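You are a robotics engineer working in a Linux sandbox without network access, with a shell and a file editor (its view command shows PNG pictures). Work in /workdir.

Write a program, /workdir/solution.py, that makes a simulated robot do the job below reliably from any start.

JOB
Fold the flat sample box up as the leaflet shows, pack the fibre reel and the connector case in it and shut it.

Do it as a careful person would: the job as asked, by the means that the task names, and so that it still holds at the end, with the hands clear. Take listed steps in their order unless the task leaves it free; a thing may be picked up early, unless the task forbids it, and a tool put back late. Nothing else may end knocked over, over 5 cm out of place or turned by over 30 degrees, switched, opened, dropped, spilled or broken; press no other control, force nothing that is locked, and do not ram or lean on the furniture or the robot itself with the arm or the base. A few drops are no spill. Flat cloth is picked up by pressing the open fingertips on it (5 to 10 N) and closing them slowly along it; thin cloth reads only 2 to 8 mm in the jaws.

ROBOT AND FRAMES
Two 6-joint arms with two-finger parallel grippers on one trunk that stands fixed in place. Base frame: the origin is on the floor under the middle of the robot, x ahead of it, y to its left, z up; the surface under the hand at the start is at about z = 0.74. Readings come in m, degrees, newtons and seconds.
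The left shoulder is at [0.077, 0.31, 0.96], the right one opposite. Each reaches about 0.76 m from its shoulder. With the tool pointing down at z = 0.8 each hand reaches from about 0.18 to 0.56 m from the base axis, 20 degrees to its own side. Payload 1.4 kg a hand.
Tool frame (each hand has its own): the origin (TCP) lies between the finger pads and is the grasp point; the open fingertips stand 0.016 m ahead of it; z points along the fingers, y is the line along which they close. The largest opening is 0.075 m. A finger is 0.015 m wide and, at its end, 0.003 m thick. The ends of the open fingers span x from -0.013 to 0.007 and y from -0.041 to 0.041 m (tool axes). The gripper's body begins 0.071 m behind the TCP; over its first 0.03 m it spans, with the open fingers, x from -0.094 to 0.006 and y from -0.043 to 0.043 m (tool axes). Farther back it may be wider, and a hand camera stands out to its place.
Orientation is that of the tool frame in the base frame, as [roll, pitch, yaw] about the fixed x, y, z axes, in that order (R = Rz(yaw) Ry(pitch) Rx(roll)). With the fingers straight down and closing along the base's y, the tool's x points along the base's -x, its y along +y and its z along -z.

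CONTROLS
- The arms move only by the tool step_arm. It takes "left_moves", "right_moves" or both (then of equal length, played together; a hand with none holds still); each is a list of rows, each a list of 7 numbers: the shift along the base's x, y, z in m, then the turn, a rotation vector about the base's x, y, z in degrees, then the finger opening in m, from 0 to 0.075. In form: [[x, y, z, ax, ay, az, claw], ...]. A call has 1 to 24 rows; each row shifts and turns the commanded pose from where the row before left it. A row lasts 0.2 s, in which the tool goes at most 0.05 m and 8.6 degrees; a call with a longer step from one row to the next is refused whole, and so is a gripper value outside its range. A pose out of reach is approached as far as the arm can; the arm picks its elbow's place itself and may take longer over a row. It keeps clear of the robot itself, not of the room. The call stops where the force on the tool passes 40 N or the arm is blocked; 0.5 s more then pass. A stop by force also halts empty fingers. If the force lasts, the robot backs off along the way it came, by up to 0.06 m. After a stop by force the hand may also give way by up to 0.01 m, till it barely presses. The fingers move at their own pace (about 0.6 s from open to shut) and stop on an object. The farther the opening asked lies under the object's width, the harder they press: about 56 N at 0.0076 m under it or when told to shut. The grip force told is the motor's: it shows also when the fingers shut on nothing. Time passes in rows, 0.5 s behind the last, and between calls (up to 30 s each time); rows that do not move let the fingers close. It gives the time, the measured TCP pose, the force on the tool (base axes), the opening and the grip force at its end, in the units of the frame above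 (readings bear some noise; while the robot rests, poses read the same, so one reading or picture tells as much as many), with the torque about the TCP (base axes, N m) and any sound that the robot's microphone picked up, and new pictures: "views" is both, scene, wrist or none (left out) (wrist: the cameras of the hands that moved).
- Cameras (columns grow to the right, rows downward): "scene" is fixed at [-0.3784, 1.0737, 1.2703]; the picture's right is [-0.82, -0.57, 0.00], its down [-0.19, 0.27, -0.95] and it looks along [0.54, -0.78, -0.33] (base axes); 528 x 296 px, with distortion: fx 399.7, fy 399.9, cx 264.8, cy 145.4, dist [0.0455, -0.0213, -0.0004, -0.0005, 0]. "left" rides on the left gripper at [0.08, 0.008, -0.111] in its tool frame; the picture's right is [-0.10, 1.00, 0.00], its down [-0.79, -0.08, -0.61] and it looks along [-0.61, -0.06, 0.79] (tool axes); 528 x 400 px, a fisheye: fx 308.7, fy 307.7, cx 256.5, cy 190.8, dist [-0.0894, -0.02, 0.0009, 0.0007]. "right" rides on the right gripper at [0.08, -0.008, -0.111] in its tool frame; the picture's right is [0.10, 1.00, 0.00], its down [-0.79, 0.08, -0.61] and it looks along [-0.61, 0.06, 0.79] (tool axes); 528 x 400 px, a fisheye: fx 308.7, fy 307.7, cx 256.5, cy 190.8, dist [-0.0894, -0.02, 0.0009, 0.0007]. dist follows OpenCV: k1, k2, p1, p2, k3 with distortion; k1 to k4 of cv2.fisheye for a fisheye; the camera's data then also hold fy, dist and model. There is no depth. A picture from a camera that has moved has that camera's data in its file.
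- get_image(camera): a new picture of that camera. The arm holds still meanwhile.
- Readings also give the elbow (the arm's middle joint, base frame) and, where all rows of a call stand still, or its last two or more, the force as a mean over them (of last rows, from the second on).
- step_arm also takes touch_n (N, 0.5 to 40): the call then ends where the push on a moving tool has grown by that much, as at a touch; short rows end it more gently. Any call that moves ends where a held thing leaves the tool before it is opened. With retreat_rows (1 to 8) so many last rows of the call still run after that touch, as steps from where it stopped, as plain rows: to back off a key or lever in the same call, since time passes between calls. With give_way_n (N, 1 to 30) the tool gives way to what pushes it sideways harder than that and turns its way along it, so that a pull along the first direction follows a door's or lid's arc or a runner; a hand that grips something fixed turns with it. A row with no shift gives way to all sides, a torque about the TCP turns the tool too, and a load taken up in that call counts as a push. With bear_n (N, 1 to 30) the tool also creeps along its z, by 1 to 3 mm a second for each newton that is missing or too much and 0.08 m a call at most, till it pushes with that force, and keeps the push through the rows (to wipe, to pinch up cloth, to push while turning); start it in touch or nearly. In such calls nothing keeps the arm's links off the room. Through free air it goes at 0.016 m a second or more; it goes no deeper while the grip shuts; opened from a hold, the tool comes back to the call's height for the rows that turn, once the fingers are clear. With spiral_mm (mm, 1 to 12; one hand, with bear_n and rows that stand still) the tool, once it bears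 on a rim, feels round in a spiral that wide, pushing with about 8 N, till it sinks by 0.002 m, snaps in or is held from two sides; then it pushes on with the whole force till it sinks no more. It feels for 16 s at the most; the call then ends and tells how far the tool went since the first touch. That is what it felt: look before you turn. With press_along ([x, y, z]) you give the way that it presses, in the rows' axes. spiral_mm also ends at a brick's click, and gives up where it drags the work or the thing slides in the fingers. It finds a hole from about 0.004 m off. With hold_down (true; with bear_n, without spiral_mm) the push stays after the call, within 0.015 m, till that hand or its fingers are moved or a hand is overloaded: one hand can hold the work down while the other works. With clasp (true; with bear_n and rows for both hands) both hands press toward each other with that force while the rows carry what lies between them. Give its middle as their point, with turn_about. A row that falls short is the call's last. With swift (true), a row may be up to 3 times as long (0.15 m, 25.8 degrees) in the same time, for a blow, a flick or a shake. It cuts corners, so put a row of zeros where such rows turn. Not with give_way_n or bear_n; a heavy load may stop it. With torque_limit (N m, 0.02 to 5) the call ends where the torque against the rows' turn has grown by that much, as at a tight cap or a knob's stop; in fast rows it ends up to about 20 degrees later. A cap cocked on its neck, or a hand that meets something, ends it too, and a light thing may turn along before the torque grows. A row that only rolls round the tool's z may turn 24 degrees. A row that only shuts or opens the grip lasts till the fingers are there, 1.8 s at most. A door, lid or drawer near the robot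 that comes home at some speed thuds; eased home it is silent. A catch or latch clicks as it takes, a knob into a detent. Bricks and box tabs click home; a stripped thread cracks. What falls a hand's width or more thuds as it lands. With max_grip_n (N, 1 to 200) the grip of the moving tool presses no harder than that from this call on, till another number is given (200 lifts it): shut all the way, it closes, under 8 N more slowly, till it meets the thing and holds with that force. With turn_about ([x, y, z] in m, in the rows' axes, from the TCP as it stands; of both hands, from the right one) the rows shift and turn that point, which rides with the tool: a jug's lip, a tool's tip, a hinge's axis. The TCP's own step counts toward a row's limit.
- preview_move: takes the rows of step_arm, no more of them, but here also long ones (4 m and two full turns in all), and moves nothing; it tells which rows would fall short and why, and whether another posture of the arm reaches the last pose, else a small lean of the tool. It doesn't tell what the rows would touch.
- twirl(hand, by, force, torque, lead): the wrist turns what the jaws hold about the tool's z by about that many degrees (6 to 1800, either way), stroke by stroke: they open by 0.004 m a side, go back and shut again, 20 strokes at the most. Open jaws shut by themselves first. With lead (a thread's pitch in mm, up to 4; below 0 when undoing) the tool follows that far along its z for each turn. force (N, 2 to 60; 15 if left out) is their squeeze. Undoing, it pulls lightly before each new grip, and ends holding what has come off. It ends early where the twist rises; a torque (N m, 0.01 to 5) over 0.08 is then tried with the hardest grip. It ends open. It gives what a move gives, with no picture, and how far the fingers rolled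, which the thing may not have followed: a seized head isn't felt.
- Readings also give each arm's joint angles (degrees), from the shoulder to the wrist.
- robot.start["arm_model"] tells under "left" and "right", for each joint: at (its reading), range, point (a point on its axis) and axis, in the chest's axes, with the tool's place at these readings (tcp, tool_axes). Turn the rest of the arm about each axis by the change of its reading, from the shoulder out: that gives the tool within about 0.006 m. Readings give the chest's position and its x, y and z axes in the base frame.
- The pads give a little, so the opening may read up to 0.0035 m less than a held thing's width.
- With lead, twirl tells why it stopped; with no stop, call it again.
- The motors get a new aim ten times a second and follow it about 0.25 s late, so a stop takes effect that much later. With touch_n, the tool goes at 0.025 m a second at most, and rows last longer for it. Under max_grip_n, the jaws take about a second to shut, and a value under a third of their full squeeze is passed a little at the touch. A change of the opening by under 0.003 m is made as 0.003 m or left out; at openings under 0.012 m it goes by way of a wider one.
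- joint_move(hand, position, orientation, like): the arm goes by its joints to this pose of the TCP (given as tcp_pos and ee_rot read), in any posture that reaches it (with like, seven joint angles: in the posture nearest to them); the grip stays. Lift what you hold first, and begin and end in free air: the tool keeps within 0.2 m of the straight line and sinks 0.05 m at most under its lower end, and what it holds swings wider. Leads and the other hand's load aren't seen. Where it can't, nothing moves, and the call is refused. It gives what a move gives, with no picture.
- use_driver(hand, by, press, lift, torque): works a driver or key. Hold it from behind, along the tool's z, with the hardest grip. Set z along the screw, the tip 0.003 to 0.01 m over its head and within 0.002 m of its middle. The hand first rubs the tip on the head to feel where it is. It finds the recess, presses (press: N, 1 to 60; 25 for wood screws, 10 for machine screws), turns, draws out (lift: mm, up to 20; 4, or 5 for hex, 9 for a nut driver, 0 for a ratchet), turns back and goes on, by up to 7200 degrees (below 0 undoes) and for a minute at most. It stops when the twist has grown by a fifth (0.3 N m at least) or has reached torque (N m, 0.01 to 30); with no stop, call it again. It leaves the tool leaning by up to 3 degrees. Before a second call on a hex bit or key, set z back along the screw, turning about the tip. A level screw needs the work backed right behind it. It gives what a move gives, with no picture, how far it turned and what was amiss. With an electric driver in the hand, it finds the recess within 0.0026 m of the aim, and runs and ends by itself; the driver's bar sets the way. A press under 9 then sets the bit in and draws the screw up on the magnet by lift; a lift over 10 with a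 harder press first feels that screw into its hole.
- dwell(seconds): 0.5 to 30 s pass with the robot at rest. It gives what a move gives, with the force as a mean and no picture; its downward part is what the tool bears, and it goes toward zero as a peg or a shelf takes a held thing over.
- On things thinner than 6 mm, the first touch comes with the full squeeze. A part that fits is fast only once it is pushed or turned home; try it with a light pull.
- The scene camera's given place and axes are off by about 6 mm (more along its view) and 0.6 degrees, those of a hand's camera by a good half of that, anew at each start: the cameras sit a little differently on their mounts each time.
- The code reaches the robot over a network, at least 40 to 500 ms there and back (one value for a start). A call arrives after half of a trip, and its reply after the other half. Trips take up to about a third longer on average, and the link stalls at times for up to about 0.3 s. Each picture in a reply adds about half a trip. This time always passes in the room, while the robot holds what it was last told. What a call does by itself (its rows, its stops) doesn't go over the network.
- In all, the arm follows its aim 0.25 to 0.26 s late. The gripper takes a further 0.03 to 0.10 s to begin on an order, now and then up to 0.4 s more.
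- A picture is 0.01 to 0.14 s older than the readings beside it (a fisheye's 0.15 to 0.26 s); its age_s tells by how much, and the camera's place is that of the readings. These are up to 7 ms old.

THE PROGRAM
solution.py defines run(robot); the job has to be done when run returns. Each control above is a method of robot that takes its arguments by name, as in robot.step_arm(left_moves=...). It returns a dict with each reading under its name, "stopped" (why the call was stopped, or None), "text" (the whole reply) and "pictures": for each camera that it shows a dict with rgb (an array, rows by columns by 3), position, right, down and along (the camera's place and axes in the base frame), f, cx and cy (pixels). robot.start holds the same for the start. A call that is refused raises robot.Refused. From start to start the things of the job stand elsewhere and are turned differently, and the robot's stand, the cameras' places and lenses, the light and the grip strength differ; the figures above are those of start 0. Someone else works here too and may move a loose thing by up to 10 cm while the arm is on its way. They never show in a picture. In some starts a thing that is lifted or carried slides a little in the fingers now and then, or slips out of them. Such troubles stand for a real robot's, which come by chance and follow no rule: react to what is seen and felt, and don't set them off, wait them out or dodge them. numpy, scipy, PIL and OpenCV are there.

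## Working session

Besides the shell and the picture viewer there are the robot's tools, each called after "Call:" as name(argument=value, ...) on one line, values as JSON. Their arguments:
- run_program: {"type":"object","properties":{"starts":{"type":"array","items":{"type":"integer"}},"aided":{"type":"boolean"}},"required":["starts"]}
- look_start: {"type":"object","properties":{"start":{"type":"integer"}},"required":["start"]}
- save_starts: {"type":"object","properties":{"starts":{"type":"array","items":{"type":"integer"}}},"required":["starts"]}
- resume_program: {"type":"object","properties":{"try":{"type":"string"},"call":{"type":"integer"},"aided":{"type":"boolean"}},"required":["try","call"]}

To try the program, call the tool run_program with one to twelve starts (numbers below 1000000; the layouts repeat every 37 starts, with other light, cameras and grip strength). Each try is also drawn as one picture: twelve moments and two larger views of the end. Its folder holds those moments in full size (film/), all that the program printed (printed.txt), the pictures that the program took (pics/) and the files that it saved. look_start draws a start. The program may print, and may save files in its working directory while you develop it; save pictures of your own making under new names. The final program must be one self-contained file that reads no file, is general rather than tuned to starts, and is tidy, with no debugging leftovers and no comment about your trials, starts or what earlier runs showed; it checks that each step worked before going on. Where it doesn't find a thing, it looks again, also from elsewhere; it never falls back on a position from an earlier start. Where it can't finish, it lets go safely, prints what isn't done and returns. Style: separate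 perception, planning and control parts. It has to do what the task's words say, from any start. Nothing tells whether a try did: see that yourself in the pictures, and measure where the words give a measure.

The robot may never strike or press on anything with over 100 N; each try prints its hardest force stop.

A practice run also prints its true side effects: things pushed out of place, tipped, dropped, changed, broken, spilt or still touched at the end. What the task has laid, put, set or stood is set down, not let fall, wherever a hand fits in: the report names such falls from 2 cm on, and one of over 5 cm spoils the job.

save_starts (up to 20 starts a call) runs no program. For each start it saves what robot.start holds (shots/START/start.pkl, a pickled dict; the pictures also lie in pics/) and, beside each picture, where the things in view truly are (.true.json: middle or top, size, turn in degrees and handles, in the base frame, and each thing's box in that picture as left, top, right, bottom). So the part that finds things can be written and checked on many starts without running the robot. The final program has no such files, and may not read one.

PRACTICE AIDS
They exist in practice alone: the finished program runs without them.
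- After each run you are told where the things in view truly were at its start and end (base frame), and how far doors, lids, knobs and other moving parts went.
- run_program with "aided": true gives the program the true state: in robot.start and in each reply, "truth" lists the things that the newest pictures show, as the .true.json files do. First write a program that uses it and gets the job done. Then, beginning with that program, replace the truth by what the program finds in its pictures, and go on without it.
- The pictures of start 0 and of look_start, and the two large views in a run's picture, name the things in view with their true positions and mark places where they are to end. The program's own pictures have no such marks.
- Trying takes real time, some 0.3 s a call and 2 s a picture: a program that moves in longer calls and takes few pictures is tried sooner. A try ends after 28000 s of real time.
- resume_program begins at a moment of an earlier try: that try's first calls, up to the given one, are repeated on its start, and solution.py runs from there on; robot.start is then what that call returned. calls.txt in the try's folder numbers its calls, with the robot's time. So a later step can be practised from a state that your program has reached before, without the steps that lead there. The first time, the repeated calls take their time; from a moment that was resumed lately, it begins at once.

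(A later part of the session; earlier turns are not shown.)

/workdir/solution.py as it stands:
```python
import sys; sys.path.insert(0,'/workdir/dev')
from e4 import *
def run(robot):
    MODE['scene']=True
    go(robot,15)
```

```bash
cd /workdir; cat src/62_ways.py
```

```text
CREASE_MOMENT = 1.25    # N m for each metre of crease

# kind of panel: reach from crease to edge, length of crease, places along it, places of the holding hand
FOLDS = {
    "side": (0.043, 0.146, (-0.04, 0, 0.03), (0.06, 0.085), (-0.045, 0, 0.045)),
    "wing": (0.035, 0.132, (-0.012, 0.015, 0.04), (0.055, 0.08), (-0.025, 0.005, 0.04)),
    "flap": (0.035, 0.12, (-0.045, 0, 0.045), (0.055, 0.07), (-0.045, 0, 0.045)),
    "front": (0.0915, 0.174, (-0.015, 0.015), (0.06, 0.085), (-0.045, 0, 0.045)),
    "lid": (0.178, 0.164, (-0.035, 0, 0.035), (0.018,), (-0.035, 0, 0.035)),
    "back": (0.221, 0.173, (-0.04, 0, 0.04), (0.03, 0.06), (-0.045, 0, 0.045)),
}


def kind(name):
    return name[0] if isinstance(name, tuple) else name


class Hold:
    """Shut fingers that press a spot of the card onto the table. Until then the spot stands off by `sprung`."""

    FINE = 0.0001

    def __init__(self, hand, spot, rotation, press, cost=0.0):
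        self.hand, self.spot, self.rotation, self.press, self.cost = hand, spot, rotation, press, cost
        self.corner = lowest_corner(rotation)
        self.sprung = np.zeros(3)

    def goal(self, height=0.0, force=(0, 0, 0), sprung=0.0):
        point = self.spot + height * UP + sprung * self.sprung
        return Goal(placed(point, self.rotation, self.corner), 0.0, force, self.corner)

    def pressing(self, against=(0, 0, 0)):
        """Press, and meet the level part of a force that the other hand puts on the card."""
        along = self.rotation[:, 2] * 0.3 * self.press * max(0, 1 - norm(against) / 3)
        level = (along - against) * (1, 1, 0)
        return self.goal(0, level / max(1, norm(level) / 6) - self.press * UP)

    def keys(self):
        return [self.pressing()]

    @classmethod
    def options(cls, hand, spots, press):
        s = 1 if hand == "left" else -1
        for spot, direction, angle, camera in product(spots, (75, 105, 135), (12, 27, 40), (-90, 90, 180)):
            yield cls(hand, spot, tilted(s * direction, angle, s * (direction + camera)), press, 0.00013 * angle - 0.0004)


class Drag(Hold):
    """Fingers that press on a thing and slide it over the table, along a path of points."""

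    def __init__(self, hand, path, rotation, cost=0.0):
        super().__init__(hand, path[0], rotation, 8.0, cost)
        self.path = np.asarray(path)

    def sliding(self, share):
        marks = np.linspace(0, 1, len(self.path))
        point, before, after = np.array([np.interp([share, share - 0.05, share + 0.05], marks, axis) for axis in self.path.T]).T
        force = self.press * (0.55 * (after - before) / (norm(after - before) + 0.0003) - UP)
        return Goal(placed(point, self.rotation, self.corner), 0.0, force, self.corner)

    def keys(self):
        return [self.sliding(share) for share in (0, 0.5, 1)]

    @classmethod
    def options(cls, hand, paths):
        s = 1 if hand == "left" else -1
        for (rank, path), angle, camera in product(enumerate(paths), (3, 15, 28), (90, 135, 180, 225)):
            x, y, _ = np.mean(path, axis=0)
            yield cls(hand, path, tilted(np.degrees(np.arctan2(0.3 * s - y, 0.06 - x)), angle, s * camera), 0.0002 * angle + 0.0005 * rank)


class Slide:
    """One hand that drags the flat box to another pose, or two that also turn it."""

    def __init__(self, poses, *drags):
        self.poses, self.drags = poses, drags


class Carry:
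    """Fingers that take a standing wall by its faces and lead the box to another pose."""

    FINE, OPENING = 0.0002, 0.034

    def __init__(self, hand, box, grasp, opening, poses, cost=0.0):
        self.hand, self.box, self.grasp, self.opening, self.poses, self.cost = hand, box, grasp, opening, poses, cost

    def goal(self, pose, height=0.0, width=0.0):
        return Goal(frame(height * UP) @ pose @ self.grasp, width)

    def keys(self):
        poses = self.poses[:1] + self.poses[::max(1, len(self.poses) // 3)][1:] + self.poses[-1:]
        return [Goal(pose @ self.grasp, self.OPENING if i else self.opening, box=self.box.at(pose)) for i, pose in enumerate(poses)]

    @classmethod
    def options(cls, hand, box, wall, poses):
        opening = min(OPEN, cls.OPENING + 1.6 * WALL * abs(np.cos(np.radians(box.angle(wall)))))
        for along, camera, lean in product((0, -0.04, 0.04), (90, -90), (0, -18, 18)):
            grasp = box.crease(wall, along) @ placed((0.003 * (wall == "front"), 0, 0.02), ry(2) @ stance(camera, lean))
            yield cls(hand, box, inv(box.pose) @ grasp, opening, poses, 0.0002 * abs(lean) + 0.02 * abs(along))


class Stroke:
    """The way of the fingertips round a crease, in the crease's frame; angles are the panel's."""

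    FINE, STEER, FIRST, UTMOST = 0.0005, 0, 1.0, 2.1
    MIDDLE = np.array([0.001, 0, TIP])

    def __init__(self, hand, crease, length, moment, camera, tilt, lean, cost=0.0):
        self.hand, self.crease, self.length, self.moment, self.cost = hand, crease, length, moment, cost
        self.camera, self.tilt, self.lean = camera, tilt, lean

    def resembles(self, option):
        return type(option) is type(self) and (option.hand, option.camera, option.lean) == (self.hand, self.camera, self.lean)

    def rotation(self, angle):
        return ry(-self.tilt) @ stance(self.camera, self.lean)

    def ahead(self, direction, angle=0):
        """How far the shut fingertips reach from their middle in a direction."""
        along = self.rotation(angle)[::2].T @ direction
        return abs(along[:2]) @ (0.006, 0.003)

    def goal(self, tip, force=(0, 0), angle=0):
        pose = self.crease @ placed((tip[0], 0, tip[1]), self.rotation(angle), self.MIDDLE)
        return Goal(pose, 0.0, self.crease[:3, :3] @ (force[0], 0, force[1]))

    def tip_of(self, tool):
        return apply(inv(self.crease) @ tool, self.MIDDLE)[::2]

    @staticmethod
    def axes(angle):
        """Directions out along the panel and round the crease."""
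        cosine, sine = np.cos(np.radians(angle)), np.sin(np.radians(angle))
        return np.array([-cosine, sine]), np.array([sine, cosine])

    def behind(self, angle, radius):
        """Where the fingertips are when they push on the panel's outer face."""
        out, onward = self.axes(angle)
        return radius * out - (CARD / 2 + self.ahead(onward, angle)) * onward

    def progress(self, tool, near):
        """The angle, near a guess, that the stroke has come to, and how far the tool is off its way there."""
        angles = near + np.arange(-40, 25, 0.5)
        misses = [norm(self.tip_of(self.pushing(angle).pose) - self.tip_of(tool)) for angle in angles]
        return angles[np.argmin(misses)], min(misses)

    def force(self, angle, inward, share=1.0):
        out, onward = self.axes(angle)
        return share * self.moment / self.length * onward - inward * out


class Prise(Stroke):
    """Upright fingertips bear on the cut edge of a long flat panel and lift it by friction."""

    TOP, GRIP = 26, 6.5

    def offset(self):
        return np.array([-self.ahead((1, 0)), self.ahead((0, -1))])

    def tip(self, angle):
        out, onward = self.axes(angle)
        return self.length * out - CARD / 2 * onward + self.offset()

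    def keys(self):
        return [self.goal(self.tip(0) - (0.012, 0)), self.goal(self.tip(14), self.force(14, self.GRIP, 1.2)),
                self.goal(self.tip(self.TOP), self.force(self.TOP, self.GRIP, 0.82))]

    @classmethod
    def options(cls, hand, crease, length, moment):
        for camera in (90, -90):
            yield cls(hand, crease, length, moment, camera, -1, 0)


class Lift(Stroke):
    """Slanting fingers stand on the table under a panel's edge and lift the edge that lies on them."""

    INSIDE, LYING, TOP = 0.014, 0.012, 60

    def low(self, inside=INSIDE):
        """The tips on the table, so far inside the edge of the flat panel."""
        return np.array([inside - self.length - self.ahead((1, 0)), self.ahead((0, -1)) - CARD / 2])

    def anchored(self):
        goal = self.goal(self.low() - (0, 0.001))
        return Goal(goal.pose, 0.0, 3 * goal.pose[:3, 2])

    def start(self):
        """About the angle of the panel when its edge lies on the fingers and its crease on the table."""
        return np.degrees(self.LYING / self.length)

    def tip(self, angle):
        return self.low() + self.length * (self.axes(angle)[0] - self.axes(self.start())[0])

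    def pushing(self, angle, share=1.0):
        inward = np.interp(angle + self.tilt, (45, 90), (1.1, 0.5)) * self.moment / self.length
        return self.goal(self.tip(angle), self.force(angle, max(inward * min(share, 1.5), 0.3), share))

    def keys(self):
        return [self.goal(self.low(-0.022) + (0, 0.03)), self.anchored(),
                self.pushing(self.start() + 5), self.pushing(self.TOP)]

    @classmethod
    def options(cls, hand, crease, length, moment):
        for camera, tilt, lean in product((90, -90), (45, 35), (0, 15, -15)):
            yield cls(hand, crease, length, moment, camera, tilt, lean, 0.0002 * (45 - tilt + abs(lean)))


class Pinch(Stroke):
    """Slanting open fingers go round an edge that stands off the table, shut on it and turn its panel up.

    `rocking` is the motion by which the box has been tipped to get the edge off the table.
    The turn goes round the panel's crease, or round the next one, which lies `root` beyond it."""

    DEPTH, SHORT = 0.017, 0.022

    def __init__(self, *arguments, start, turn, root, rocking):
        super().__init__(*arguments)
        self.start, self.turn, self.root, self.rocking = start, turn, root, rocking
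        self.aligned = 90 - self.tilt
        self.cost += 0.5 * self.too_low(self.astride(start, 0.008, 0.028))

    def astride(self, angle, below=0.0, above=0.0, short=0.0):
        """The lower finger at the edge and the upper fingertip on the panel, or with these gaps, or short of it."""
        (up, across), (out, onward) = self.axes(self.aligned), self.axes(angle)
        slant = np.radians(max(self.aligned - angle, 0))
        width = min(self.DEPTH * np.tan(slant) + CARD / np.cos(slant) + below + above, OPEN)
        tip = self.length * out - CARD / 2 * onward - self.DEPTH * up + (width / 2 - below) * across - (short, 0)
        return Goal(self.rocking @ self.goal(tip).pose, width)

    @staticmethod
    def too_low(goal):
        """How far the open fingers have to draw back to keep clear of the table."""
        across = goal.width / 2 + 0.003
        tips = apply(goal.pose, np.array(list(product((-0.005, 0.007), (-across, across), [TIP]))))
        return max(0, TABLE_Z + 0.005 - tips[:, 2].min()) / -goal.pose[2, 2]

    def forked(self, *details):
        goal = self.astride(*details)
        return Goal(goal.pose @ frame((0, 0, -min(self.too_low(goal), 0.007))), goal.width)

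    def fork(self, short=0.0):
        return self.forked(self.start, 0.008, 0.028, short)

    def turned(self, share):
        pivot = self.crease @ frame((self.root, 0, 0))
        pose = inv(self.rocking) @ self.forked(self.aligned).pose
        return Goal(frame(0.002 * UP) @ pivot @ frame((0, 0, 0), ry(share * self.turn)) @ inv(pivot) @ pose, 0.0)

    def keys(self):
        return [self.fork(self.SHORT), self.fork(), self.forked(self.aligned), self.turned(0), self.turned(1)]

    @classmethod
    def options(cls, hand, crease, length, **details):
        for camera, tilt, lean, end in product((90, -90), (45, 35, 29), (0, 17, -17), (105, 85)):
            cost = 0.0001 * ((45 - tilt) ** 2 / 8 + abs(lean) + (105 - end) / 2)
            yield cls(hand, crease, length, 0, camera, tilt, lean, cost, turn=end + tilt - 90, **details)


class Sweep(Stroke):
    """The fingers reach under a lifted panel and lay it over, flat onto its parent."""

    STEER, FIRST, UTMOST, depth = 350, 0.85, 3.0, 0.012

    def tip(self, angle):
        flush = 99 - self.tilt
        if angle >= flush:
            return self.behind(angle, self.length - self.depth)
        out, onward = self.axes(angle)
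        up, forward = self.axes(flush)
        return self.length * out - CARD / 2 * onward - self.depth * up - self.ahead(forward) * forward

    def pushing(self, angle, share=1.0):
        return self.goal(self.tip(angle), self.force(angle - 6, 0, 1.08 * share * self.length / (self.length - self.depth)))

    def keys(self):
        return [self.pushing(45, 0), self.pushing(105), self.pushing(165)]

    @classmethod
    def options(cls, hand, crease, length, moment):
        for camera, tilt, lean in product((90, -90), (22, 33, 10), (0, 18, -18)):
            yield cls(hand, crease, length, moment, camera, tilt, lean, 0.0001 * (abs(22 - tilt) + abs(lean)))


class Tuck(Stroke):
    """The fingertips lead an ear round its upright crease. They push it low, to spare the side."""

    def rotation(self, angle):
        down = -np.sign(self.crease[2, 1])
        upright = np.array([[1, 0, 0], [0, 0, down], [0, -down, 0]])
        tilt = np.interp(angle, (50, 135), (16, -11))
        return rx(down * tilt) @ rz(down * self.lean) @ ry(self.camera) @ upright

    def pushing(self, angle, share=1.0):
        return self.goal(self.behind(angle, self.length), self.force(angle, 0, share), angle)

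    def ready(self, angle):
        return self.goal(self.behind(angle, self.length) - 0.024 * self.axes(angle)[1], angle=angle)

    def keys(self):
        return [self.ready(-30), self.pushing(90), self.pushing(160)]

    @classmethod
    def options(cls, hand, crease, length, moment):
        for camera, lean in product((0, -25, 25), (-3, -14, -25)):
            yield cls(hand, crease, length, moment, camera, 0, lean, 0.0001 * (abs(camera) + abs(lean + 12)))


class Roll(Stroke):
    """The inner finger of the open hand raises the front wall and rolls the inner wall over,
    while the outer finger backs the front wall. The angle is that of the inner wall."""

    RIM, RADIUS, DEPTH, THICK, SEAT = 0.0068, 0.029, 0.012, 0.009, 17

    def rotation(self, angle):
        return ry(-np.interp(angle, (200, 255), (self.tilt, 0))) @ stance(self.camera, self.lean)

    def pushing(self, angle, share=1.0):
        wall = min(angle, 90)
        out, onward = self.axes(angle)
        rim = WALL * self.axes(wall)[0] + self.RIM * self.axes((wall + angle) / 2)[0]
        rotation = self.rotation(angle)
        across, up = ry(-np.interp(angle, (200, 255), (self.tilt, 0)))[::2, ::2].T
        if angle < 99 - self.tilt:
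            tip = rim + (self.RADIUS + self.DEPTH) * out - self.DEPTH * self.axes(99 - self.tilt)[0]
        else:
            tip = rim + self.RADIUS * out
        pad = tip - CARD / 2 * onward - 0.003 * across * (across @ onward > 0)
        backing = pad[0] + CARD / 2 + np.interp(angle, (180, 215), (0.009, 0))
        width = 0.048 if angle < 180 else np.clip(backing / across[0], 0.0095, 0.048)
        middle = pad - across * width / 2
        lever = np.interp(angle, (80, 110), (self.length, self.RADIUS + self.RIM))
        push = self.moment / lever * onward - np.interp(angle, (30, 70, 120), (3, 1.5, 0)) * out
        if angle > 150:
            push = np.array([max(push[0], 0) + 1, push[1]])
        pose = self.crease @ placed((middle[0], 0, middle[1]), rotation, self.MIDDLE)
        return Goal(pose, width, share * self.crease[:3, :3] @ (push[0], 0, push[1]))

    def astride(self, height, width, force=(0, 0), tilt=0):
        """The fingers on both sides of the rolled wall, the outer one at its face."""
        middle = self.crease @ frame((width / 2 - CARD / 2, 0, 0.028), ry(tilt))
        pose = middle @ placed((0, 0, height - 0.028), self.rotation(270), self.MIDDLE)
        return Goal(pose, width if width > self.THICK else 0.0, self.crease[:3, :3] @ (force[0], 0, force[1]))

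    def seating(self, tilt):
        """Shut on the wall and leaning inward, the hand draws the inner wall down, and its tabs into their slots."""
        return self.astride(0.014, self.THICK, (0, -2), tilt)

    def keys(self):
        return [self.pushing(angle) for angle in (20, 90, 170)] + [self.astride(0.003, 0.029), self.seating(self.SEAT)]

    @classmethod
    def options(cls, hand, crease, length, moment):
        for camera, lean in product((90, -90), (0, 15, -15)):
            yield cls(hand, crease, length, moment, camera, 14, lean, 0.0002 * abs(lean))


class Raise(Stroke):
    """The fingertips raise the back wall by the lid's hinge.

    The angle is the back wall's. A lid that lies too low for the hand is first lifted by its edge."""

    NEAR = 0.009

    def __init__(self, *arguments, box):
        super().__init__(*arguments)
        self.box = box
        self.rest, self.roomy = box.angle("back") + box.angle("lid"), 116 - self.tilt
        self.low = self.rest < self.roomy - 12
        self.start = box.angle("back") + 0.18 * max(0, self.roomy - self.rest)
        edge = apply(inv(self.crease), box.on("lid", 0, FLAP_Y))
        self.depth = np.clip((edge[2] - 0.012) / self.axes(104 - self.tilt)[0][1], 0.017, 0.045)

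    def on_lid(self, wall, lid, tip, push, pull):
        """A goal for angles of the back wall and of the lid from level; the tip is given from the lid's hinge."""
        out, onward = self.axes(lid)
        goal = self.goal(WALL * self.axes(wall)[0] + tip, push * (onward + pull * out), lid)
        goal.box = self.box.folded({"back": wall, "lid": lid - wall})
        return goal

    def lifting(self, lid):
        wall = np.interp(lid, (self.rest, self.roomy), (self.box.angle("back"), self.start))
        flush, push = 104 - self.tilt, 0.8 * self.moment / LID * np.clip((lid - self.rest) / 25, 0, 1)
        if lid >= flush:
            return self.on_lid(wall, lid, self.behind(lid, LID - self.depth), 1.3 * push, 0)
        up, forward = self.axes(flush)
        tip = LID * self.axes(lid)[0] - self.depth * up - (self.ahead(forward) + CARD / 2) * forward
        return self.on_lid(wall, lid, tip, push, np.interp(lid, (30, flush), (-0.6, 0)))

    def sliding(self, radius, drag=0.6):
        push = 0.55 * self.moment / max(radius, 0.045)
        return self.on_lid(self.start, self.roomy, self.behind(self.roomy, radius), push, -drag)

    def pushing(self, angle, share=1.0):
        lid = max(self.roomy + 0.3 * (angle - self.start), angle + max(self.box.angle("lid"), 28) + 7)
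        lever = self.NEAR + WALL * np.cos(np.radians(lid - angle))
        return self.on_lid(angle, lid, self.behind(lid, self.NEAR), share * self.moment / lever,
                           np.interp(lid - angle, (35, 60), (0.15, 0.4)))

    def ready(self):
        goal = self.lifting(self.rest) if self.low else self.pushing(self.start, 0)
        return Goal(frame(-0.02 * self.crease[:3, 0]) @ goal.pose, 0.0, box=self.box.folded({"lid": 90}))

    def keys(self):
        pushes = [self.pushing(angle) for angle in (self.start + 12, 90)]
        pushes[0].box = pushes[1].box
        return [self.ready()] + [self.lifting(self.roomy)] * int(self.low) + pushes

    @classmethod
    def options(cls, hand, crease, length, moment, **details):
        for camera, tilt, lean in product((90, -90), (45, 36), (0, 18, -18)):
            yield cls(hand, crease, length, moment, camera, tilt, lean, 0.0002 * (45 - tilt + abs(lean) / 2), **details)


class Shut(Stroke):
    """The fingertips push the lid, and with it the back wall, over the box. The angle is the lid's from the table."""

    STEER, RADIUS, WAITING = 150, 0.05, 144

    def __init__(self, *arguments, box):
        super().__init__(*arguments)
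        self.box, self.start = box, box.angle("back") + box.angle("lid")

    def rotation(self, angle):
        return ry(-np.interp(angle, (95, 165), (self.tilt, 32))) @ stance(self.camera, self.lean)

    def wall(self, angle):
        return np.interp(angle, (min(self.start, 140), 145, 160), (self.box.angle("back"), 88, 90))

    def bearing(self, angle, force):
        goal = self.goal(WALL * self.axes(self.wall(angle))[0] + self.behind(angle, self.RADIUS), force, angle)
        goal.box = self.box.folded({"back": self.wall(angle), "lid": angle - self.wall(angle)})
        return goal

    def pushing(self, angle, share=1.0):
        out, onward = self.axes(angle)
        lever = self.RADIUS + WALL * np.cos(np.radians(angle - self.wall(angle)))
        return self.bearing(angle, 0.85 * share * self.moment / lever * (onward + 0.15 * out))

    def keys(self):
        return [self.pushing(max(self.start, 75), 0), self.pushing(120), self.bearing(165, (5.5, -10)), self.bearing(180, (3, -15))]

    @classmethod
    def options(cls, hand, crease, length, moment, **details):
        for camera, tilt, lean in product((90, -90), (45, 36), (0, 18, -18)):
            yield cls(hand, crease, length, moment, camera, tilt, lean, 0.0002 * (45 - tilt + abs(lean) / 2), **details)


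class Shoehorn(Stroke):
    """Fingers at the front wall. They hold the box by its rim, then catch the edge of the springy flap
    on their face and lead it in behind the rim. The angle is their tilt away from the lid."""

    LEANING = 38

    def rotation(self, angle):
        return ry(angle) @ stance(self.camera, self.lean)

    def hold(self):
        return Hold(self.hand, apply(self.crease, (0.151, 0, 0.0445)), self.goal((0, 0), angle=self.LEANING).pose[:3, :3], 9)

    def stages(self, lid, flap):
        """Rows of: the lid's angle, the force of the hand on the lid (2), and the tips (2), force (2) and tilt of this one."""
        landing = max(lid, 156)
        out, onward = self.axes(landing + flap)
        up, forward = self.axes(90 + self.LEANING)
        edge = (0, WALL) + LID * self.axes(landing)[0] + TUCK * out - CARD / 2 * onward
        first, bent = edge - 0.01 * up + 0.0046 * forward, np.array([0.139, 0.055])
        push = np.interp(flap, (45, 70, 90), (4.2, 3, 1.5))
        return np.array([(lid, 1.3, -2, *first, 0, 0, self.LEANING),
                         (landing, 2.2, -5.5, *first, -0.9, 1.2, self.LEANING),
                         (landing + 1, 1.8 + 0.7 * push, -6.5, *(first + bent) / 2, -0.7 * push, 1.5, 30),
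                         (160, 2.2 + push, -8, *bent, -push, 1.8, 20),
                         (163, 2.2 + push, -9, 0.139, 0.049, -push, 2, 10),
                         (168, 2.2 + push, -12, 0.139, 0.049, -push, 2.5, 10),
                         (174, 5, -15, 0.14, 0.049, -2.5, 2.5, 10)])

    def leading(self, stage, shift=(0, 0)):
        return self.goal(stage[3:5] + shift, stage[5:7], stage[7])

    def keys(self):
        return [self.hold().pressing(), self.leading(self.stages(150, 65)[-2])]

    @classmethod
    def options(cls, hand, crease):
        for camera, lean in product((90, -90), (0, 15, -15)):
            yield cls(hand, crease, 0, 0, camera, 0, lean, 0.0002 * abs(lean))


class Transfer:
    """Fingers that take an item by its sides and set it down elsewhere, by way of some poses."""

    FINE = 0.0002

    def __init__(self, hand, item, grasp, target, cost=0.0):
        self.hand, self.item, self.grasp, self.target, self.cost = hand, item, grasp, target, cost
        self.loose, self.way = item.size[1] + 0.012, []

    def goal(self, pose, width, height=0.0):
        return Goal(frame(height * UP) @ pose @ self.grasp, width)

    def keys(self):
        return [self.goal(self.item.pose, OPEN), self.goal(self.target, self.loose),
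                self.goal(self.target, self.loose, 0.04)]

    @staticmethod
    def grasps(item):
        for camera, lean in product(range(0, 360, 30 if item.name == "reel" else 180), (0, 15, -15, 30, -28, 45, -40)):
            yield placed((0, 0, 0.012), stance(camera, lean), (0, 0, 0.008)), 0.0001 * abs(lean)
```

```bash
cd /workdir; cat src/50_ctl.py; sed -n '/^class Item/,$p' src/20_box.py; cat dev/e4.py
```

```text
# ---------------------------------------------------------------------------
# Control
# ---------------------------------------------------------------------------

def read_pose(reading, hand):
    rotation = Rotation.from_euler("xyz", reading[hand + "_ee_rot"], degrees=True).as_matrix()
    return frame(reading[hand + "_tcp_pos"], rotation)


def after_row(pose, row):
    """The commanded pose after a row of step_arm."""
    return frame(pose[:3, 3] + row[:3], Rotation.from_rotvec(row[3:6], degrees=True).as_matrix() @ pose[:3, :3])


class Halt:
    """Whether a call ended early, in which row, and because of which hands."""

    def __init__(self, reading):
        self.stop = str(reading["stopped"] or "")
        self.shortfalls = {hand: [float(each) for each in details] for hand, *details in re.findall(
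            r"(left|right) hand out of reach.*?row (\d+).*?short by ([\d.]+) m and ([\d.]+) deg", reading["text"])}
        self.hands = [hand for hand in HANDS if hand in self.shortfalls or hand + " hand" in self.stop] or HANDS * bool(self.stop)
        rows = [int(row) for row in re.findall(r"row (\d+)", self.stop)] + [int(each[0]) for each in self.shortfalls.values()]
        self.row = min(rows, default=0)

    def done(self, hand, row):
        """As much of its last row as a hand has done."""
        if hand not in self.shortfalls:
            return row
        size, missed = np.array([1000 * norm(row[:3]), norm(row[3:6])]), np.multiply(self.shortfalls[hand][1:], (1000, 1))
        return np.multiply(row, max(0, 1 - missed @ size / (size @ size + 1e-9)))


class Goal:
    """A tool pose with the finger opening and the force that the tool is to exert there.

    The force is given in base axes; it acts at the point `at` of the tool frame.
    `box` is how the box will be by then, where the move itself shifts it.
    """

    def __init__(self, pose, width=None, force=(0, 0, 0), at=(0, 0, TIP), box=None):
        self.pose, self.width, self.box = pose, width, box
        self.force, self.at = np.asarray(force, float), at
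        self.wrench = np.concatenate([self.force, cross(pose[:3, :3] @ at, self.force)])

    def plus(self, force):
        return Goal(self.pose, self.width, self.force + force, self.at, self.box)


class Servo:
    """One soft arm. Its command leads the aim by what friction and the wanted force take.
    It is slack when a stop of the other arm has taken that lead away."""

    def __init__(self, hand, reading):
        self.hand = hand
        self.command = read_pose(reading, hand)
        self.width = min(reading[hand + "_width"], OPEN)
        self.wrench = np.zeros(6)
        self.band = np.radians([[0, -0.1, -0.25, 0, 0, 0], [0] * 6]).T
        self.doubt = np.tile(np.diag(np.radians([0.25, 0.12]) ** 2), (6, 1, 1))
        self.drag = np.zeros(6)
        self.play, self.slack = np.zeros(6), False
        self.aim = self.learnt_at = inverse(hand, self.command)
        self.update(reading)

    def update(self, reading):
        q = np.radians(np.delete(reading[self.hand + "_joint angles"], 2))
        finer = inverse(self.hand, read_pose(reading, self.hand))
        if finer is not None and abs(finer - q).max() < 0.004:
            q = (q + finer) / 2
        commanded = inverse(self.hand, self.command)
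        if commanded is not None:
            self.strain = commanded - q
            self.play = GEAR_PLAY * np.tanh(2 * np.degrees(self.strain))
        self.q = q - self.play

    def restart(self):
        """After a halt, go on from where the arm is."""
        self.aim, self.drag, self.wrench, self.slack = self.q, np.zeros(6), np.zeros(6), False

    def row(self, q, width, wrench):
        """The row that aims the joints at q."""
        half = friction_band(q) + GEAR_PLAY + self.band[:, 1]
        self.drag = np.clip(self.drag + 10 * (q - self.aim) / half, -1, 1)
        self.aim, self.width, self.wrench, self.slack = q, width, wrench, False
        lead = self.band[:, 0] + self.drag * half
        motors = q + lead + strain_for(self.hand, q, wrench)[0]
        target = forward(self.hand, np.clip(motors, *(JOINT_RANGES + (0.01, -0.01)).T))
        shift = target[:3, 3] - self.command[:3, 3]
        swing = np.degrees(rotation_vector(target @ inv(self.command)))
        self.command = target
        return np.r_[shift, swing, np.clip(width, 0, OPEN)]

    def learn(self):
        """After a move through free air: what the dragged joints miss is missing in their lead.
        A Kalman filter keeps the middle and the extra width of each joint's friction band."""
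        change = min(norm((self.aim - self.learnt_at)[1:4]), 0.5) / np.sin(self.aim[2] - 0.2) ** 2
        self.doubt[:, 0, 0] += (np.array([0.003, 0.008, 0.01, 0.006, 0.003, 0.003]) * change) ** 2 + 0.0005 ** 2
        self.learnt_at = self.aim
        for j in np.flatnonzero(abs(self.drag) > 0.99):
            sides = np.array([1, np.sign(self.drag[j])])
            gain = self.doubt[j] @ sides / (sides @ self.doubt[j] @ sides + np.radians(0.22) ** 2)
            self.band[j] += gain * np.clip(self.aim[j] - self.q[j], -0.025, 0.025)
            self.doubt[j] -= np.outer(gain, sides @ self.doubt[j])


class Rig:
    """Both arms, driven by true tool poses in the base frame."""

    def __init__(self, robot):
        self.robot, self.reading = robot, robot.start
        self.servos = {hand: Servo(hand, robot.start) for hand in HANDS}
        self.calibration = Calibration()
        self.clicks = 0
        self.first_pictures = {name: Picture(data) for name, data in robot.start["pictures"].items()}
        for hand in HANDS:
            picture = self.first_pictures[hand]
            picture.hand, picture.joints = hand, self.servos[hand].q
            self.calibration.mounts[hand] = find_camera_mount([picture], inv(read_pose(robot.start, hand)) @ picture.told)

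    def model(self, hand):
        return self.calibration.models[hand]

    def tool(self, hand):
        """Where the tool is."""
        return self.model(hand).tool(self.servos[hand].q)

    def aim(self, hand):
        """Where the tool was last sent."""
        return self.model(hand).tool(self.servos[hand].aim)

    def width(self, hand):
        return self.reading[hand + "_width"]

    def joints(self, hand, pose):
        q = self.model(hand).joints(pose)
        if joint_room(q) < 0:
            raise Trouble(f"the {hand} hand cannot reach {pose[:3, 3].round(3)}")
        return q

    def play(self, tracks, carrying=False, **options):
        """Play lists of (joint angles, opening, wrench), one list a hand, side by side; tells whether all went well.
        Unless something is being carried, it does not matter if the fingers lose their hold on the way."""
        tracks = {hand: tracks.get(hand, [(servo.aim, servo.width, servo.wrench)])
                  for hand, servo in self.servos.items() if hand in tracks or servo.slack}
        count = max(map(len, tracks.values()))
        tracks = {hand: track + track[-1:] * (count - len(track)) for hand, track in tracks.items()}
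        commands = {hand: self.servos[hand].command for hand in tracks}
        rows, sources = self.rows_for(tracks)
        for part in np.array_split(range(len(sources)), -(-len(sources) // 24)):
            try:
                self.reading = self.robot.step_arm(
                    **{hand + "_moves": [moves[i] for i in part] for hand, moves in rows.items()}, **options)
            except self.robot.Refused as refusal:
                for hand, command in commands.items():
                    self.servos[hand].command = reduce(after_row, rows[hand][:part[0]], command)
                    self.servos[hand].update(self.reading)
                    self.servos[hand].restart()
                raise Trouble(f"a move was refused ({refusal})")
            self.clicks += str(self.reading.get("heard")).count("click")
            halt = Halt(self.reading)
            if halt.hands:
                break
        last = part[min(halt.row, len(part)) - 1]
        for hand, servo in self.servos.items():
            if halt.hands and hand in tracks:
                servo.aim, servo.width, servo.wrench = tracks[hand][sources[last]]
                servo.command = reduce(after_row, [*rows[hand][:last], halt.done(hand, rows[hand][last])], commands[hand])
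            if halt.stop:
                servo.command, servo.slack = read_pose(self.reading, hand), True
            servo.update(self.reading)
            if hand in halt.hands:
                servo.restart()
        if "held thing left" in halt.stop and not carrying:
            return self.play({hand: track[sources[last]:] + track[-1:] for hand, track in tracks.items()}, True, **options)
        return not halt.hands

    def rows_for(self, tracks):
        """The rows of step_arm for each hand, and the entry of the tracks that each row belongs to."""
        rows, sources = {hand: [] for hand in tracks}, []
        for i, entries in enumerate(zip(*tracks.values())):
            steps = {hand: self.servos[hand].row(*entry) for hand, entry in zip(tracks, entries)}
            parts = int(max(max(norm(step[:3]) / 0.048, norm(step[3:6]) / 8.3) for step in steps.values())) + 1
            sources += [i] * parts
            for hand, step in steps.items():
                rows[hand] += [[float(value) for value in (*step[:6] / parts, step[6])]] * parts
        return rows, sources

    def line(self, hand, goals, step=0.008, degrees=3):
        """Track through goals on straight lines from the present aim; it eases out and rests."""
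        servo = self.servos[hand]
        poses, widths, wrenches, marks = [self.aim(hand)], [servo.width], [servo.wrench], [0.0]
        for goal in goals:
            goal = goal if isinstance(goal, Goal) else Goal(goal)
            marks.append(marks[-1] + max(norm(goal.pose[:3, 3] - poses[-1][:3, 3]) / step,
                                         np.degrees(norm(rotation_vector(goal.pose @ inv(poses[-1])))) / degrees,
                                         norm(goal.wrench[:3] - wrenches[-1][:3]) / 4, 0.3))
            poses.append(goal.pose)
            widths.append(widths[-1] if goal.width is None else goal.width)
            wrenches.append(goal.wrench)
        speeds = np.r_[0.5, np.ones(max(0, int(marks[-1] - 0.5))), 0.6, 0.25]
        track = []
        for at in np.interp(np.cumsum(speeds) * marks[-1] / speeds.sum(), marks, range(len(marks))):
            i = min(int(at), len(marks) - 2)
            t = at - i
            track.append((self.joints(hand, blend(poses[i], poses[i + 1], t)),
                          widths[i] + t * (widths[i + 1] - widths[i]),
                          wrenches[i] + t * (wrenches[i + 1] - wrenches[i])))
        return track + track[-1:]

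    def swing(self, hand, way, width):
        """Track through joint angles, for long ways through free air."""
        way = np.array([self.servos[hand].aim, *way])
        marks = np.cumsum([0, *(np.degrees(abs(np.diff(way, axis=0)) / (4, 3.5, 5, 6, 6, 7.5)).max(1) + 0.01)])
        speeds = np.r_[0.35, 0.7, np.ones(max(0, int(marks[-1] - 1.5))), 0.7, 0.4, 0.15, 0]
        at = marks[-1] * np.cumsum(speeds) / speeds.sum()
        joints = np.array([np.interp(at, marks, angles) for angles in way.T]).T
        return [(q, width, np.zeros(6)) for q in joints]

    def move(self, hand, *goals, step=0.008, degrees=3, **options):
        return self.play({hand: self.line(hand, goals, step, degrees)}, **options)

    def grip(self, hand, width, rows=4, **options):
        servo = self.servos[hand]
        return self.play({hand: [(servo.aim, width, servo.wrench)] * rows}, **options)

    def grasp(self, hand, force):
        """Shut the fingers with a force; returns the opening at which they stop."""
        self.grip(hand, 0.0, rows=7, max_grip_n=force)
        return self.width(hand)

    def settle(self, hand, tolerance=0.002, tries=2):
        """In free air, nudge the joints that lie farthest off until the fingertips are where they were sent."""
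        servo = self.servos[hand]
        servo.learn()
        for _ in range(tries):
            error = servo.aim - servo.q
            motion = jacobian(hand, servo.q)
            misses = (motion[:3] + np.cross(motion[3:].T, TIP * self.tool(hand)[:3, 2]).T) * error
            if norm(misses.sum(1)) < tolerance:
                break
            choices = np.array(list(product((0, 1), repeat=6)))
            scatter = (norm(motion[:3], axis=0) * np.radians(0.15)) ** 2
            left = norm((1 - choices) @ misses.T, axis=1) ** 2 + choices @ scatter
            chosen = choices[left.argmin()] > 0
            if not chosen.any():
                break
            same = chosen & (servo.drag * np.sign(error) > 0.99)
            servo.band[same, 0] += 0.4 * error[same]
            servo.drag = np.where(chosen, np.sign(error), 0.6 * servo.drag)
            self.grip(hand, servo.width, rows=2)
            servo.learn()

    def hull(self, hand):
        return self.model(hand).hull(self.servos[hand].q, self.width(hand))

    def camera(self, hand, q):
        return self.model(hand).tool(q) @ self.calibration.mounts[hand]

    def look_from_afar(self):
        """A new picture from the fixed camera."""
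        return Picture(self.robot.get_image(camera="scene")["pictures"]["scene"])

    def look(self, hand):
        """A new picture from a hand's camera, placed by the calibration."""
        picture = Picture(self.robot.get_image(camera=hand)["pictures"][hand])
        picture.hand, picture.joints = hand, self.servos[hand].q
        picture.pose = self.camera(hand, picture.joints)
        picture.hide(self.hull(other(hand)))
        return picture


"""full job in dev with the real tracker; compares with the truth and saves the observations"""
import sys; sys.path.insert(0,'/workdir/dev')
from h import *
import h as H, sol
from dj import TN,tfolds,tpose,titem,fmt,note,state,WATCH
OBS=[];MODE={};CUR={}
SH={k:SHORT[v] for k,v in TN.items()}
def raw(p): return dict(rgb=p.rgb,pose=p.pose,hand=p.hand,focal=p.focal,centre=p.centre,data=p.data,hidden=np.packbits(p.hidden))
def install():
    oi=Tracker.__init__
    def init(s,before,expected,worked,rocked,latched): CUR.update(latched=dict(latched),before=(before.pose,before.folds),prior=(expected.pose,expected.folds),worked=list(worked),rocked=rocked,pics=[],fresh=set());oi(s,before,expected,worked,rocked,latched)
    Tracker.__init__=init
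    of=Tracker.fit
    def fit(s,p): CUR['pics'].append(raw(p));CUR['fresh']|=set(H.SPY.fresh);return of(s,p)
    Tracker.fit=fit
    oo=Lookout.observe
    def observe(s,folds=(),name=None,**k):
        try: return oo(s,folds,name,**k)
        finally:
          if CUR.get('pics') and 'flat sample box' in H.SPY.truth:
            snap('scene') if MODE.get('scene') else 0
            F=CUR['fresh']|set(H.SPY.fresh);b=s.planner.box;t=Box(s.off@tpose(),tfolds())
            OBS.append(dict(CUR,n=H.SPY.n,name=name or next(iter(folds),None),true=(t.pose,t.folds),fresh=F,packed={k:v.pose for k,v in s.planner.packed.items()}));CUR.clear()
            e=1000*(b.pose-t.pose)[:2,3];ey=np.degrees(wrap(heading(b.pose)-heading(t.pose)))
            o=[f"{SH[n]}={t.angle(n):.0f}"+(f"{b.angle(n)-t.angle(n):+.0f}" if abs(b.angle(n)-t.angle(n))>2.5 else '') for n in CREASES if 'flat sample box '+TN[n] in F and (abs(t.angle(n))>2.5 or abs(b.angle(n))>4)]
            print(f'\n[{H.SPY.n}]',*o,t.pose[:2,3].round(3),f'{np.degrees(heading(t.pose)):.0f} err {e[0]:.0f},{e[1]:.0f},{ey:.1f}',end=' ',flush=True)
    Lookout.observe=observe
    old=Lookout.survey
    def survey(s):
        s.off=IDENTITY
        if 'flat sample box' not in H.SPY.truth: return old(s)
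        old(s);T0=tpose();s.off=s.rig.calibration.place@inv(T0);r=s.planner.room
        print('off',(1000*(s.rig.calibration.place-T0)[:2,3]).round(1),round(np.degrees(heading(s.off)),1),'edge',r.edge[0,3].round(3),'leaf',r.leaflet[:2,3].round(3),round(np.degrees(heading(r.leaflet))))
    Lookout.survey=survey
install()
def watch_for(f):
    n=getattr(f,'args',[None])[0] if getattr(f,'args',None) else None
    WATCH[:]=[n] if n in PANELS else {'roll_front':['front','rim','inner'],'raise_back':['back','lid'],'shut':['back','lid','flap'],'fold_side':SIDES}.get(getattr(f,'__name__',''),['lid'])
class Tee:
    def __init__(s): s.f=open('full.txt','w');s.o=sys.stdout
    def write(s,t): s.f.write(t);s.f.flush()
    def flush(s): pass
def go(robot,upto=99,verbose=False):
    out=sys.stdout
    if not verbose: sys.stdout=Tee()
    spy,job,label=begin(robot);t0=time.time();c0=time.process_time();brief=[];spy.maxbad=25
    try:
        if job is None: job=Job(spy);spy.rig=job.rig;label='-1'
        for i,(n,f) in enumerate(job.steps()):
            if i<=int(label): continue
            if i>upto: break
            print(f'\n== {i} {n}');watch_for(f);assert job.attempt(n,f),'GAVE UP';print();job.lookout.pictures=job.lookout.pictures*(i==0);ck(job,str(i));brief=[f'{i}:{spy.n}']
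        if upto>=15: job.worker.withdraw();spy.dwell(seconds=25);snap('scene');state('final')
    except BaseException: traceback.print_exc(limit=-3,file=sys.stdout);brief.append(traceback.format_exc(limit=-1)[-160:])
    finally:
        sys.stdout=out;pickle.dump(OBS,open('obs.pkl','wb'))
        print(*brief,f'bad {spy.nbad} real {time.time()-t0:.0f} cpu {time.process_time()-c0:.0f}')
        if 'flat sample box' in spy.truth: state('end')
        for e in spy.log: e[3].pop('pictures',0)
        finish()
```

```bash
cd /workdir; grep -n "class Item" -A42 src/*.py | cut -d- -f3- | cut -c1-170; grep -n "def find_item" -B45 -A45 src/30_see.py | cut -c1-170
```

```text
src/60_plan.py:57:class Item:
    """A thing to be packed: a block or a disc at a pose on the table."""

    SIZES = {"reel": np.array([0.054, 0.054, 0.026]), "case": np.array([0.081, 0.047, 0.024])}

    def __init__(self, name, pose):
        self.name, self.pose, self.size = name, pose, self.SIZES[name]

    def seen_at(self, pose):
        """Take a pose from a picture, which cannot tell one end of the case from the other, nor how the reel is turned."""
        turned = wrap(2 * (heading(pose) - heading(self.pose))) / 2 * (self.name == "case")
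        self.pose = frame(pose[:3, 3], turn(UP, heading(self.pose) + turned))

    def lies_in(self, box):
        return (abs(self.balls(inv(box.pose) @ self.pose)[:, :2]) < (HALF_X - 0.013, HALF_Y - 0.018)).all()

    def gap(self, balls):
        local = carried(inv(self.pose), balls)
        return gap_to_block(local, self.size * (-0.5, -0.5, 0), self.size * (0.5, 0.5, 1))

    def balls(self, pose):
        """Balls that fill the item at a pose."""
        if self.name == "reel":
            spots = [0.015 * rz(angle)[:2, 0] for angle in range(0, 360, 60)]
        else:
            spots = product((-0.031, -0.01, 0.01, 0.031), (-0.014, 0.014))
        return carried(pose, np.array([(x, y, 0.012, 0.012) for x, y in spots]))

    def gap_to_outline(self, points):
        """Distance in plan to the convex outline of some points."""
        borders = ConvexHull(points[:, :2]).equations
        reach = 0.027 if self.name == "reel" else abs(borders[:, :2] @ self.pose[:2, :2]) @ self.size[:2] / 2
        return (borders[:, :2] @ self.pose[:2, 3] + borders[:, 2] - reach).max()


class Reach:
    """What one hand would do at some goals: its leeway, and the hulls of its arm where it is and where it is sent."""

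    def __init__(self, hand, leeway, balls=None, sent=(), share=1.0, stretch=0.0):
        self.hand, self.leeway, self.balls, self.sent = hand, leeway, balls, np.array(sent)
        self.share, self.stretch = share, stretch

    def leeway_to(self, reach):
180-    """Votes on a square grid over the table: 1 where a mask is set, -1 where anything else is in sight.
181-    Returns the votes and the place of the first cell."""
182-    steps = np.arange(-span, span, cell)
183-    grid = np.stack(np.meshgrid(middle[0] + steps, middle[1] + steps, [height], indexing="ij"), -1)[:, :, 0]
184-    votes, views = np.zeros((2, *grid.shape[:2]), np.float32)
185-    for picture in pictures:
186-        pixels = picture.pixels(grid)
187-        seen = picture.shows(pixels) * (1 - picture.sample(picture.hidden.astype(np.float32), pixels))
188-        seen /= norm(grid - picture.pose[:3, 3], axis=-1) ** 2
189-        votes += seen * (2 * picture.sample(getattr(picture, mask).astype(np.float32), pixels) - 1)
190-        views += seen
191-    return votes / (views + 0.1), grid[0, 0, :2]
192-
193-
194-def match_shape(view, cell, outline, yaws, rim, ignored=None):
195-    """The pose in which an outline fits a plan view best, and how well (0 to 1)."""
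196-    votes, first = view
197-    half, best = int((norm(outline, axis=1).max() + rim) / cell) + 1, (None, -1)
198-
199-    def filled(points, yaw):
200-        corners = (points @ turn(UP, yaw)[:2, :2].T / cell + half)[:, ::-1]
201-        return cv2.fillPoly(np.zeros((2 * half + 1,) * 2, np.uint8), [np.round(16 * corners).astype(np.int32)], 1, shift=4)
202-
203-    for yaw in yaws:
204-        shape = filled(outline, yaw)
205-        around = cv2.dilate(shape, cv2.getStructuringElement(cv2.MORPH_ELLIPSE, (2 * int(rim / cell) + 1,) * 2)) - shape
206-        if ignored is not None:
207-            shape -= filled(ignored, yaw)
208-        template = np.float32(shape / shape.sum() - around / around.sum()) / 2
209-        score = cv2.matchTemplate(votes, template, cv2.TM_CCORR)
210-        index = np.unravel_index(score.argmax(), score.shape)
211-        if score[index] > best[1]:
212-            best = on_table(*(first + cell * (np.array(index) + half)), yaw), score[index]
213-    return best
214-
215-
216-def search_blank(pictures, near=None):
217-    """Rough pose of the flat blank, anywhere or near a guess, and how well it fits (0 to 1)."""
218-    if near is None:
219-        middle, span, yaws = (0.45, 0.15), 0.68, np.radians(np.arange(0, 360, 3))
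220-    else:
221-        middle, span, yaws = near[:2, 3], 0.41, heading(near) + np.radians(np.arange(-12, 13, 1.5))
222-    return match_shape(plan_view(pictures, "card", middle, span, 0.004, TABLE_Z + CARD), 0.004, BLANK_RING[:, :2], yaws, 0.035)
223-
224-
225:def find_item(item, pictures, anywhere=False):
226-    """Pose of an item by the colour of its top, near where it was or anywhere, and how well it fits (0 to 1)."""
227-    if item.name == "reel":
228-        angles = np.radians(np.arange(0, 360, 10))
229-        mask, outline, label, yaws = "yellow", 0.0255 * np.c_[np.cos(angles), np.sin(angles)], None, [0]
230-    else:
231-        outline = item.size[:2] / 2 * np.array([(1, 1), (-1, 1), (-1, -1), (1, -1)])
232-        mask, label, yaws = "blue", 0.68 * outline, np.radians(np.arange(0, 180, 6))
233-    top = item.pose[2, 3] + item.size[2] - 0.002
234-    middle, span = ((0.45, -0.1), 0.55) if anywhere else (item.pose[:2, 3], 0.19)
235-    pose, _ = match_shape(plan_view(pictures, mask, middle, span, 0.003, top), 0.003, outline, yaws, 0.018, label)
236-    yaws = heading(pose) + np.radians(np.arange(-6, 7, 1.5) if len(yaws) > 1 else yaws)
237-    pose, score = match_shape(plan_view(pictures, mask, pose[:2, 3], 0.068, 0.001, top), 0.001, outline, yaws, 0.008, label)
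238-    return frame((0, 0, item.pose[2, 3] - TABLE_Z)) @ pose, score
239-
240-
241-def find_leaflet(pictures, near=None):
242-    """Pose of the foot of the leaflet, which leans back and shows ten brown drawings, and how well they fit."""
243-    drawings = [(u, v, 0.045) for v in (0.222, 0.14) for u in (-0.15, -0.05, 0.05, 0.15)] + [(u, 0.055, 0.07) for u in (-0.1, 0.1)]
244-    sheet = np.array([[(u + du * wide, v + dv) for du, dv in ((0, 0), (1, 0.035), (-1, 0.035), (1, -0.035), (-1, -0.035))]
245-                      for u, v, wide in drawings])
246-    points = np.stack([0.454 * sheet[..., 1], sheet[..., 0], 0.891 * sheet[..., 1]], -1)
247-    middle, spans, step = ((0.65, 0.1), (0.17, 0.4), 0.01) if near is None else (near[:2, 3], (0.07, 0.07), 0.005)
248-    places = np.array(list(product(*(np.arange(m - s, m + s, step) for m, s in zip(middle, spans)), [0])))
249-    maps = [cv2.GaussianBlur(picture.warmth, (0, 0), 0.008 * picture.focal[0] / norm(picture.pose[:2, 3] - middle))
250-            for picture in pictures]
251-    best = (None, -1)
252-    for yaw in np.radians(np.arange(-36, 37, 4)):
253-        scores = 0
254-        for picture, image in zip(pictures, maps):
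255-            pixels = picture.pixels(apply(on_table(0, 0, yaw), points) + places[:, None, None])
256-            warmth = picture.sample(image, pixels)
257-            contrast = np.clip(warmth[..., 0] - warmth[..., 1:].mean(-1), 0, 0.2) * (warmth[..., 1:].max(-1) < 0.09)
258-            scores += np.sqrt(contrast * picture.shows(pixels).all(-1)).mean(-1) / len(pictures)
259-        if scores.max() > best[1]:
260-            best = on_table(*places[scores.argmax(), :2], yaw), scores.max()
261-    return best
262-
263-
264-def find_edge(pictures):
265-    """Pose on the table's near edge, x pointing onto the table: the line along which the brightness changes most."""
266-    across, along = np.arange(0.08, 0.42, 0.003), np.arange(-0.45, 0.45, 0.015)
267-    grid = np.stack(np.meshgrid(across, along, [0], indexing="ij"), -1)[:, :, 0]
268-    best = (None, -1)
269-    clear = [cv2.erode(np.uint8(p.plain & (p.hidden == 0)), np.ones((13, 13))) for p in pictures]
270-    for yaw in np.radians(np.arange(-4, 4.1, 1)):
```

```bash
cd /workdir; python3 dev/sl.py 095_start68 095_start13 095_start57 2>&1 | cut -c1-220 | tail -30; ls runs | tail -14; cat dev/sl.py; cat final.py
```

```text
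095 13 46r z-1 l1 g17:1,2,3 | 60c z-0 l1 g17:0,-0,0,1 | 656c z-1 l14 g18:16,18,20,18 | 695r z-0 l1 g17:-1,-1,0,0
095 57 44r z-1 l1 g17:7,7,7,6 | 59c z5 l15 g0:3,0,2 | 688c z3 l14 g0:-0,-1,-1,-0 | 706r z1 l1 g16:0,-0,1,-1
095 68 42c z-3 l1 g12:3,4,4,1 | 58r z2 l1 g20:1,2,4,2 | 691c z7 l15 g19:-4,-7,-8,-7 | 708r z-2 l15 g16:19,18,21,19
093_start73
094_start1
095_start11
095_start13
095_start15
095_start16
095_start4
095_start57
095_start6
095_start62
095_start66
095_start68
095_start72
095_start8
"""item in the tool frame while carried"""
import sys,pickle,glob,numpy as np
sys.path.insert(0,'/workdir/dev')
from sol import *
for f in sorted(g for r in sys.argv[1:] for g in glob.glob(f'/workdir/runs/{r}*/log.pkl')):
    log=pickle.load(open(f,'rb'));cur=None;out=[]
    for n,name,kw,r,st in log:
        if name!='step_arm': continue
        T={t['name']:t for t in r.get('truth',[])}
        for h in HANDS:
            if h+'_moves' not in kw: continue
            w=r[h+'_width'];held=kw[h+'_moves'][-1][6]==0 and w>.04
            if held:
                k='fibre reel' if w>.05 else 'connector case'
                if k not in T: continue
                m=ArmModel(h);m.errors=st[h][2];t=m.tool(np.radians(np.delete(r[h+'_joint angles'],2))-st[h][3])
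                p=1000*apply(inv(t),np.array(T[k]['centre']))
                if cur is None: cur=[n,k[-4:],p,np.degrees(np.arccos(-t[2,2])),r[h+'_grip_force'],[]]
                else: cur[5].append(f"{(p-cur[2])[2]:.0f}"+(f"t{T[k]['tilt']:.0f}" if T[k].get('tilt',0)>5 else ''))
            elif cur: out.append(f"{cur[0]}{cur[1][0]} z{cur[2][2]:.0f} l{cur[3]:.0f} g{cur[4]:.0f}:"+','.join(cur[5][:4]));cur=None
    print(f[14:17],f[23:25],' | '.join(out))
"""dev/sol.py without the debugging hook -> final/solution.py"""
import re,os,ast,subprocess
subprocess.run(['python3','/workdir/build.py'])
s=open('/workdir/dev/sol.py').read()
s=s.replace('    def note(self, *what):\n        pass\n\n','')
s=re.sub(r'(?m)^ *self\.(worker\.)?note\(.*\)\n','',s)
assert 'note(' not in s
ast.parse(s)
os.makedirs('/workdir/final',exist_ok=True);open('/workdir/final/solution.py','w').write(s);print(len(s.splitlines()),'lines')
```

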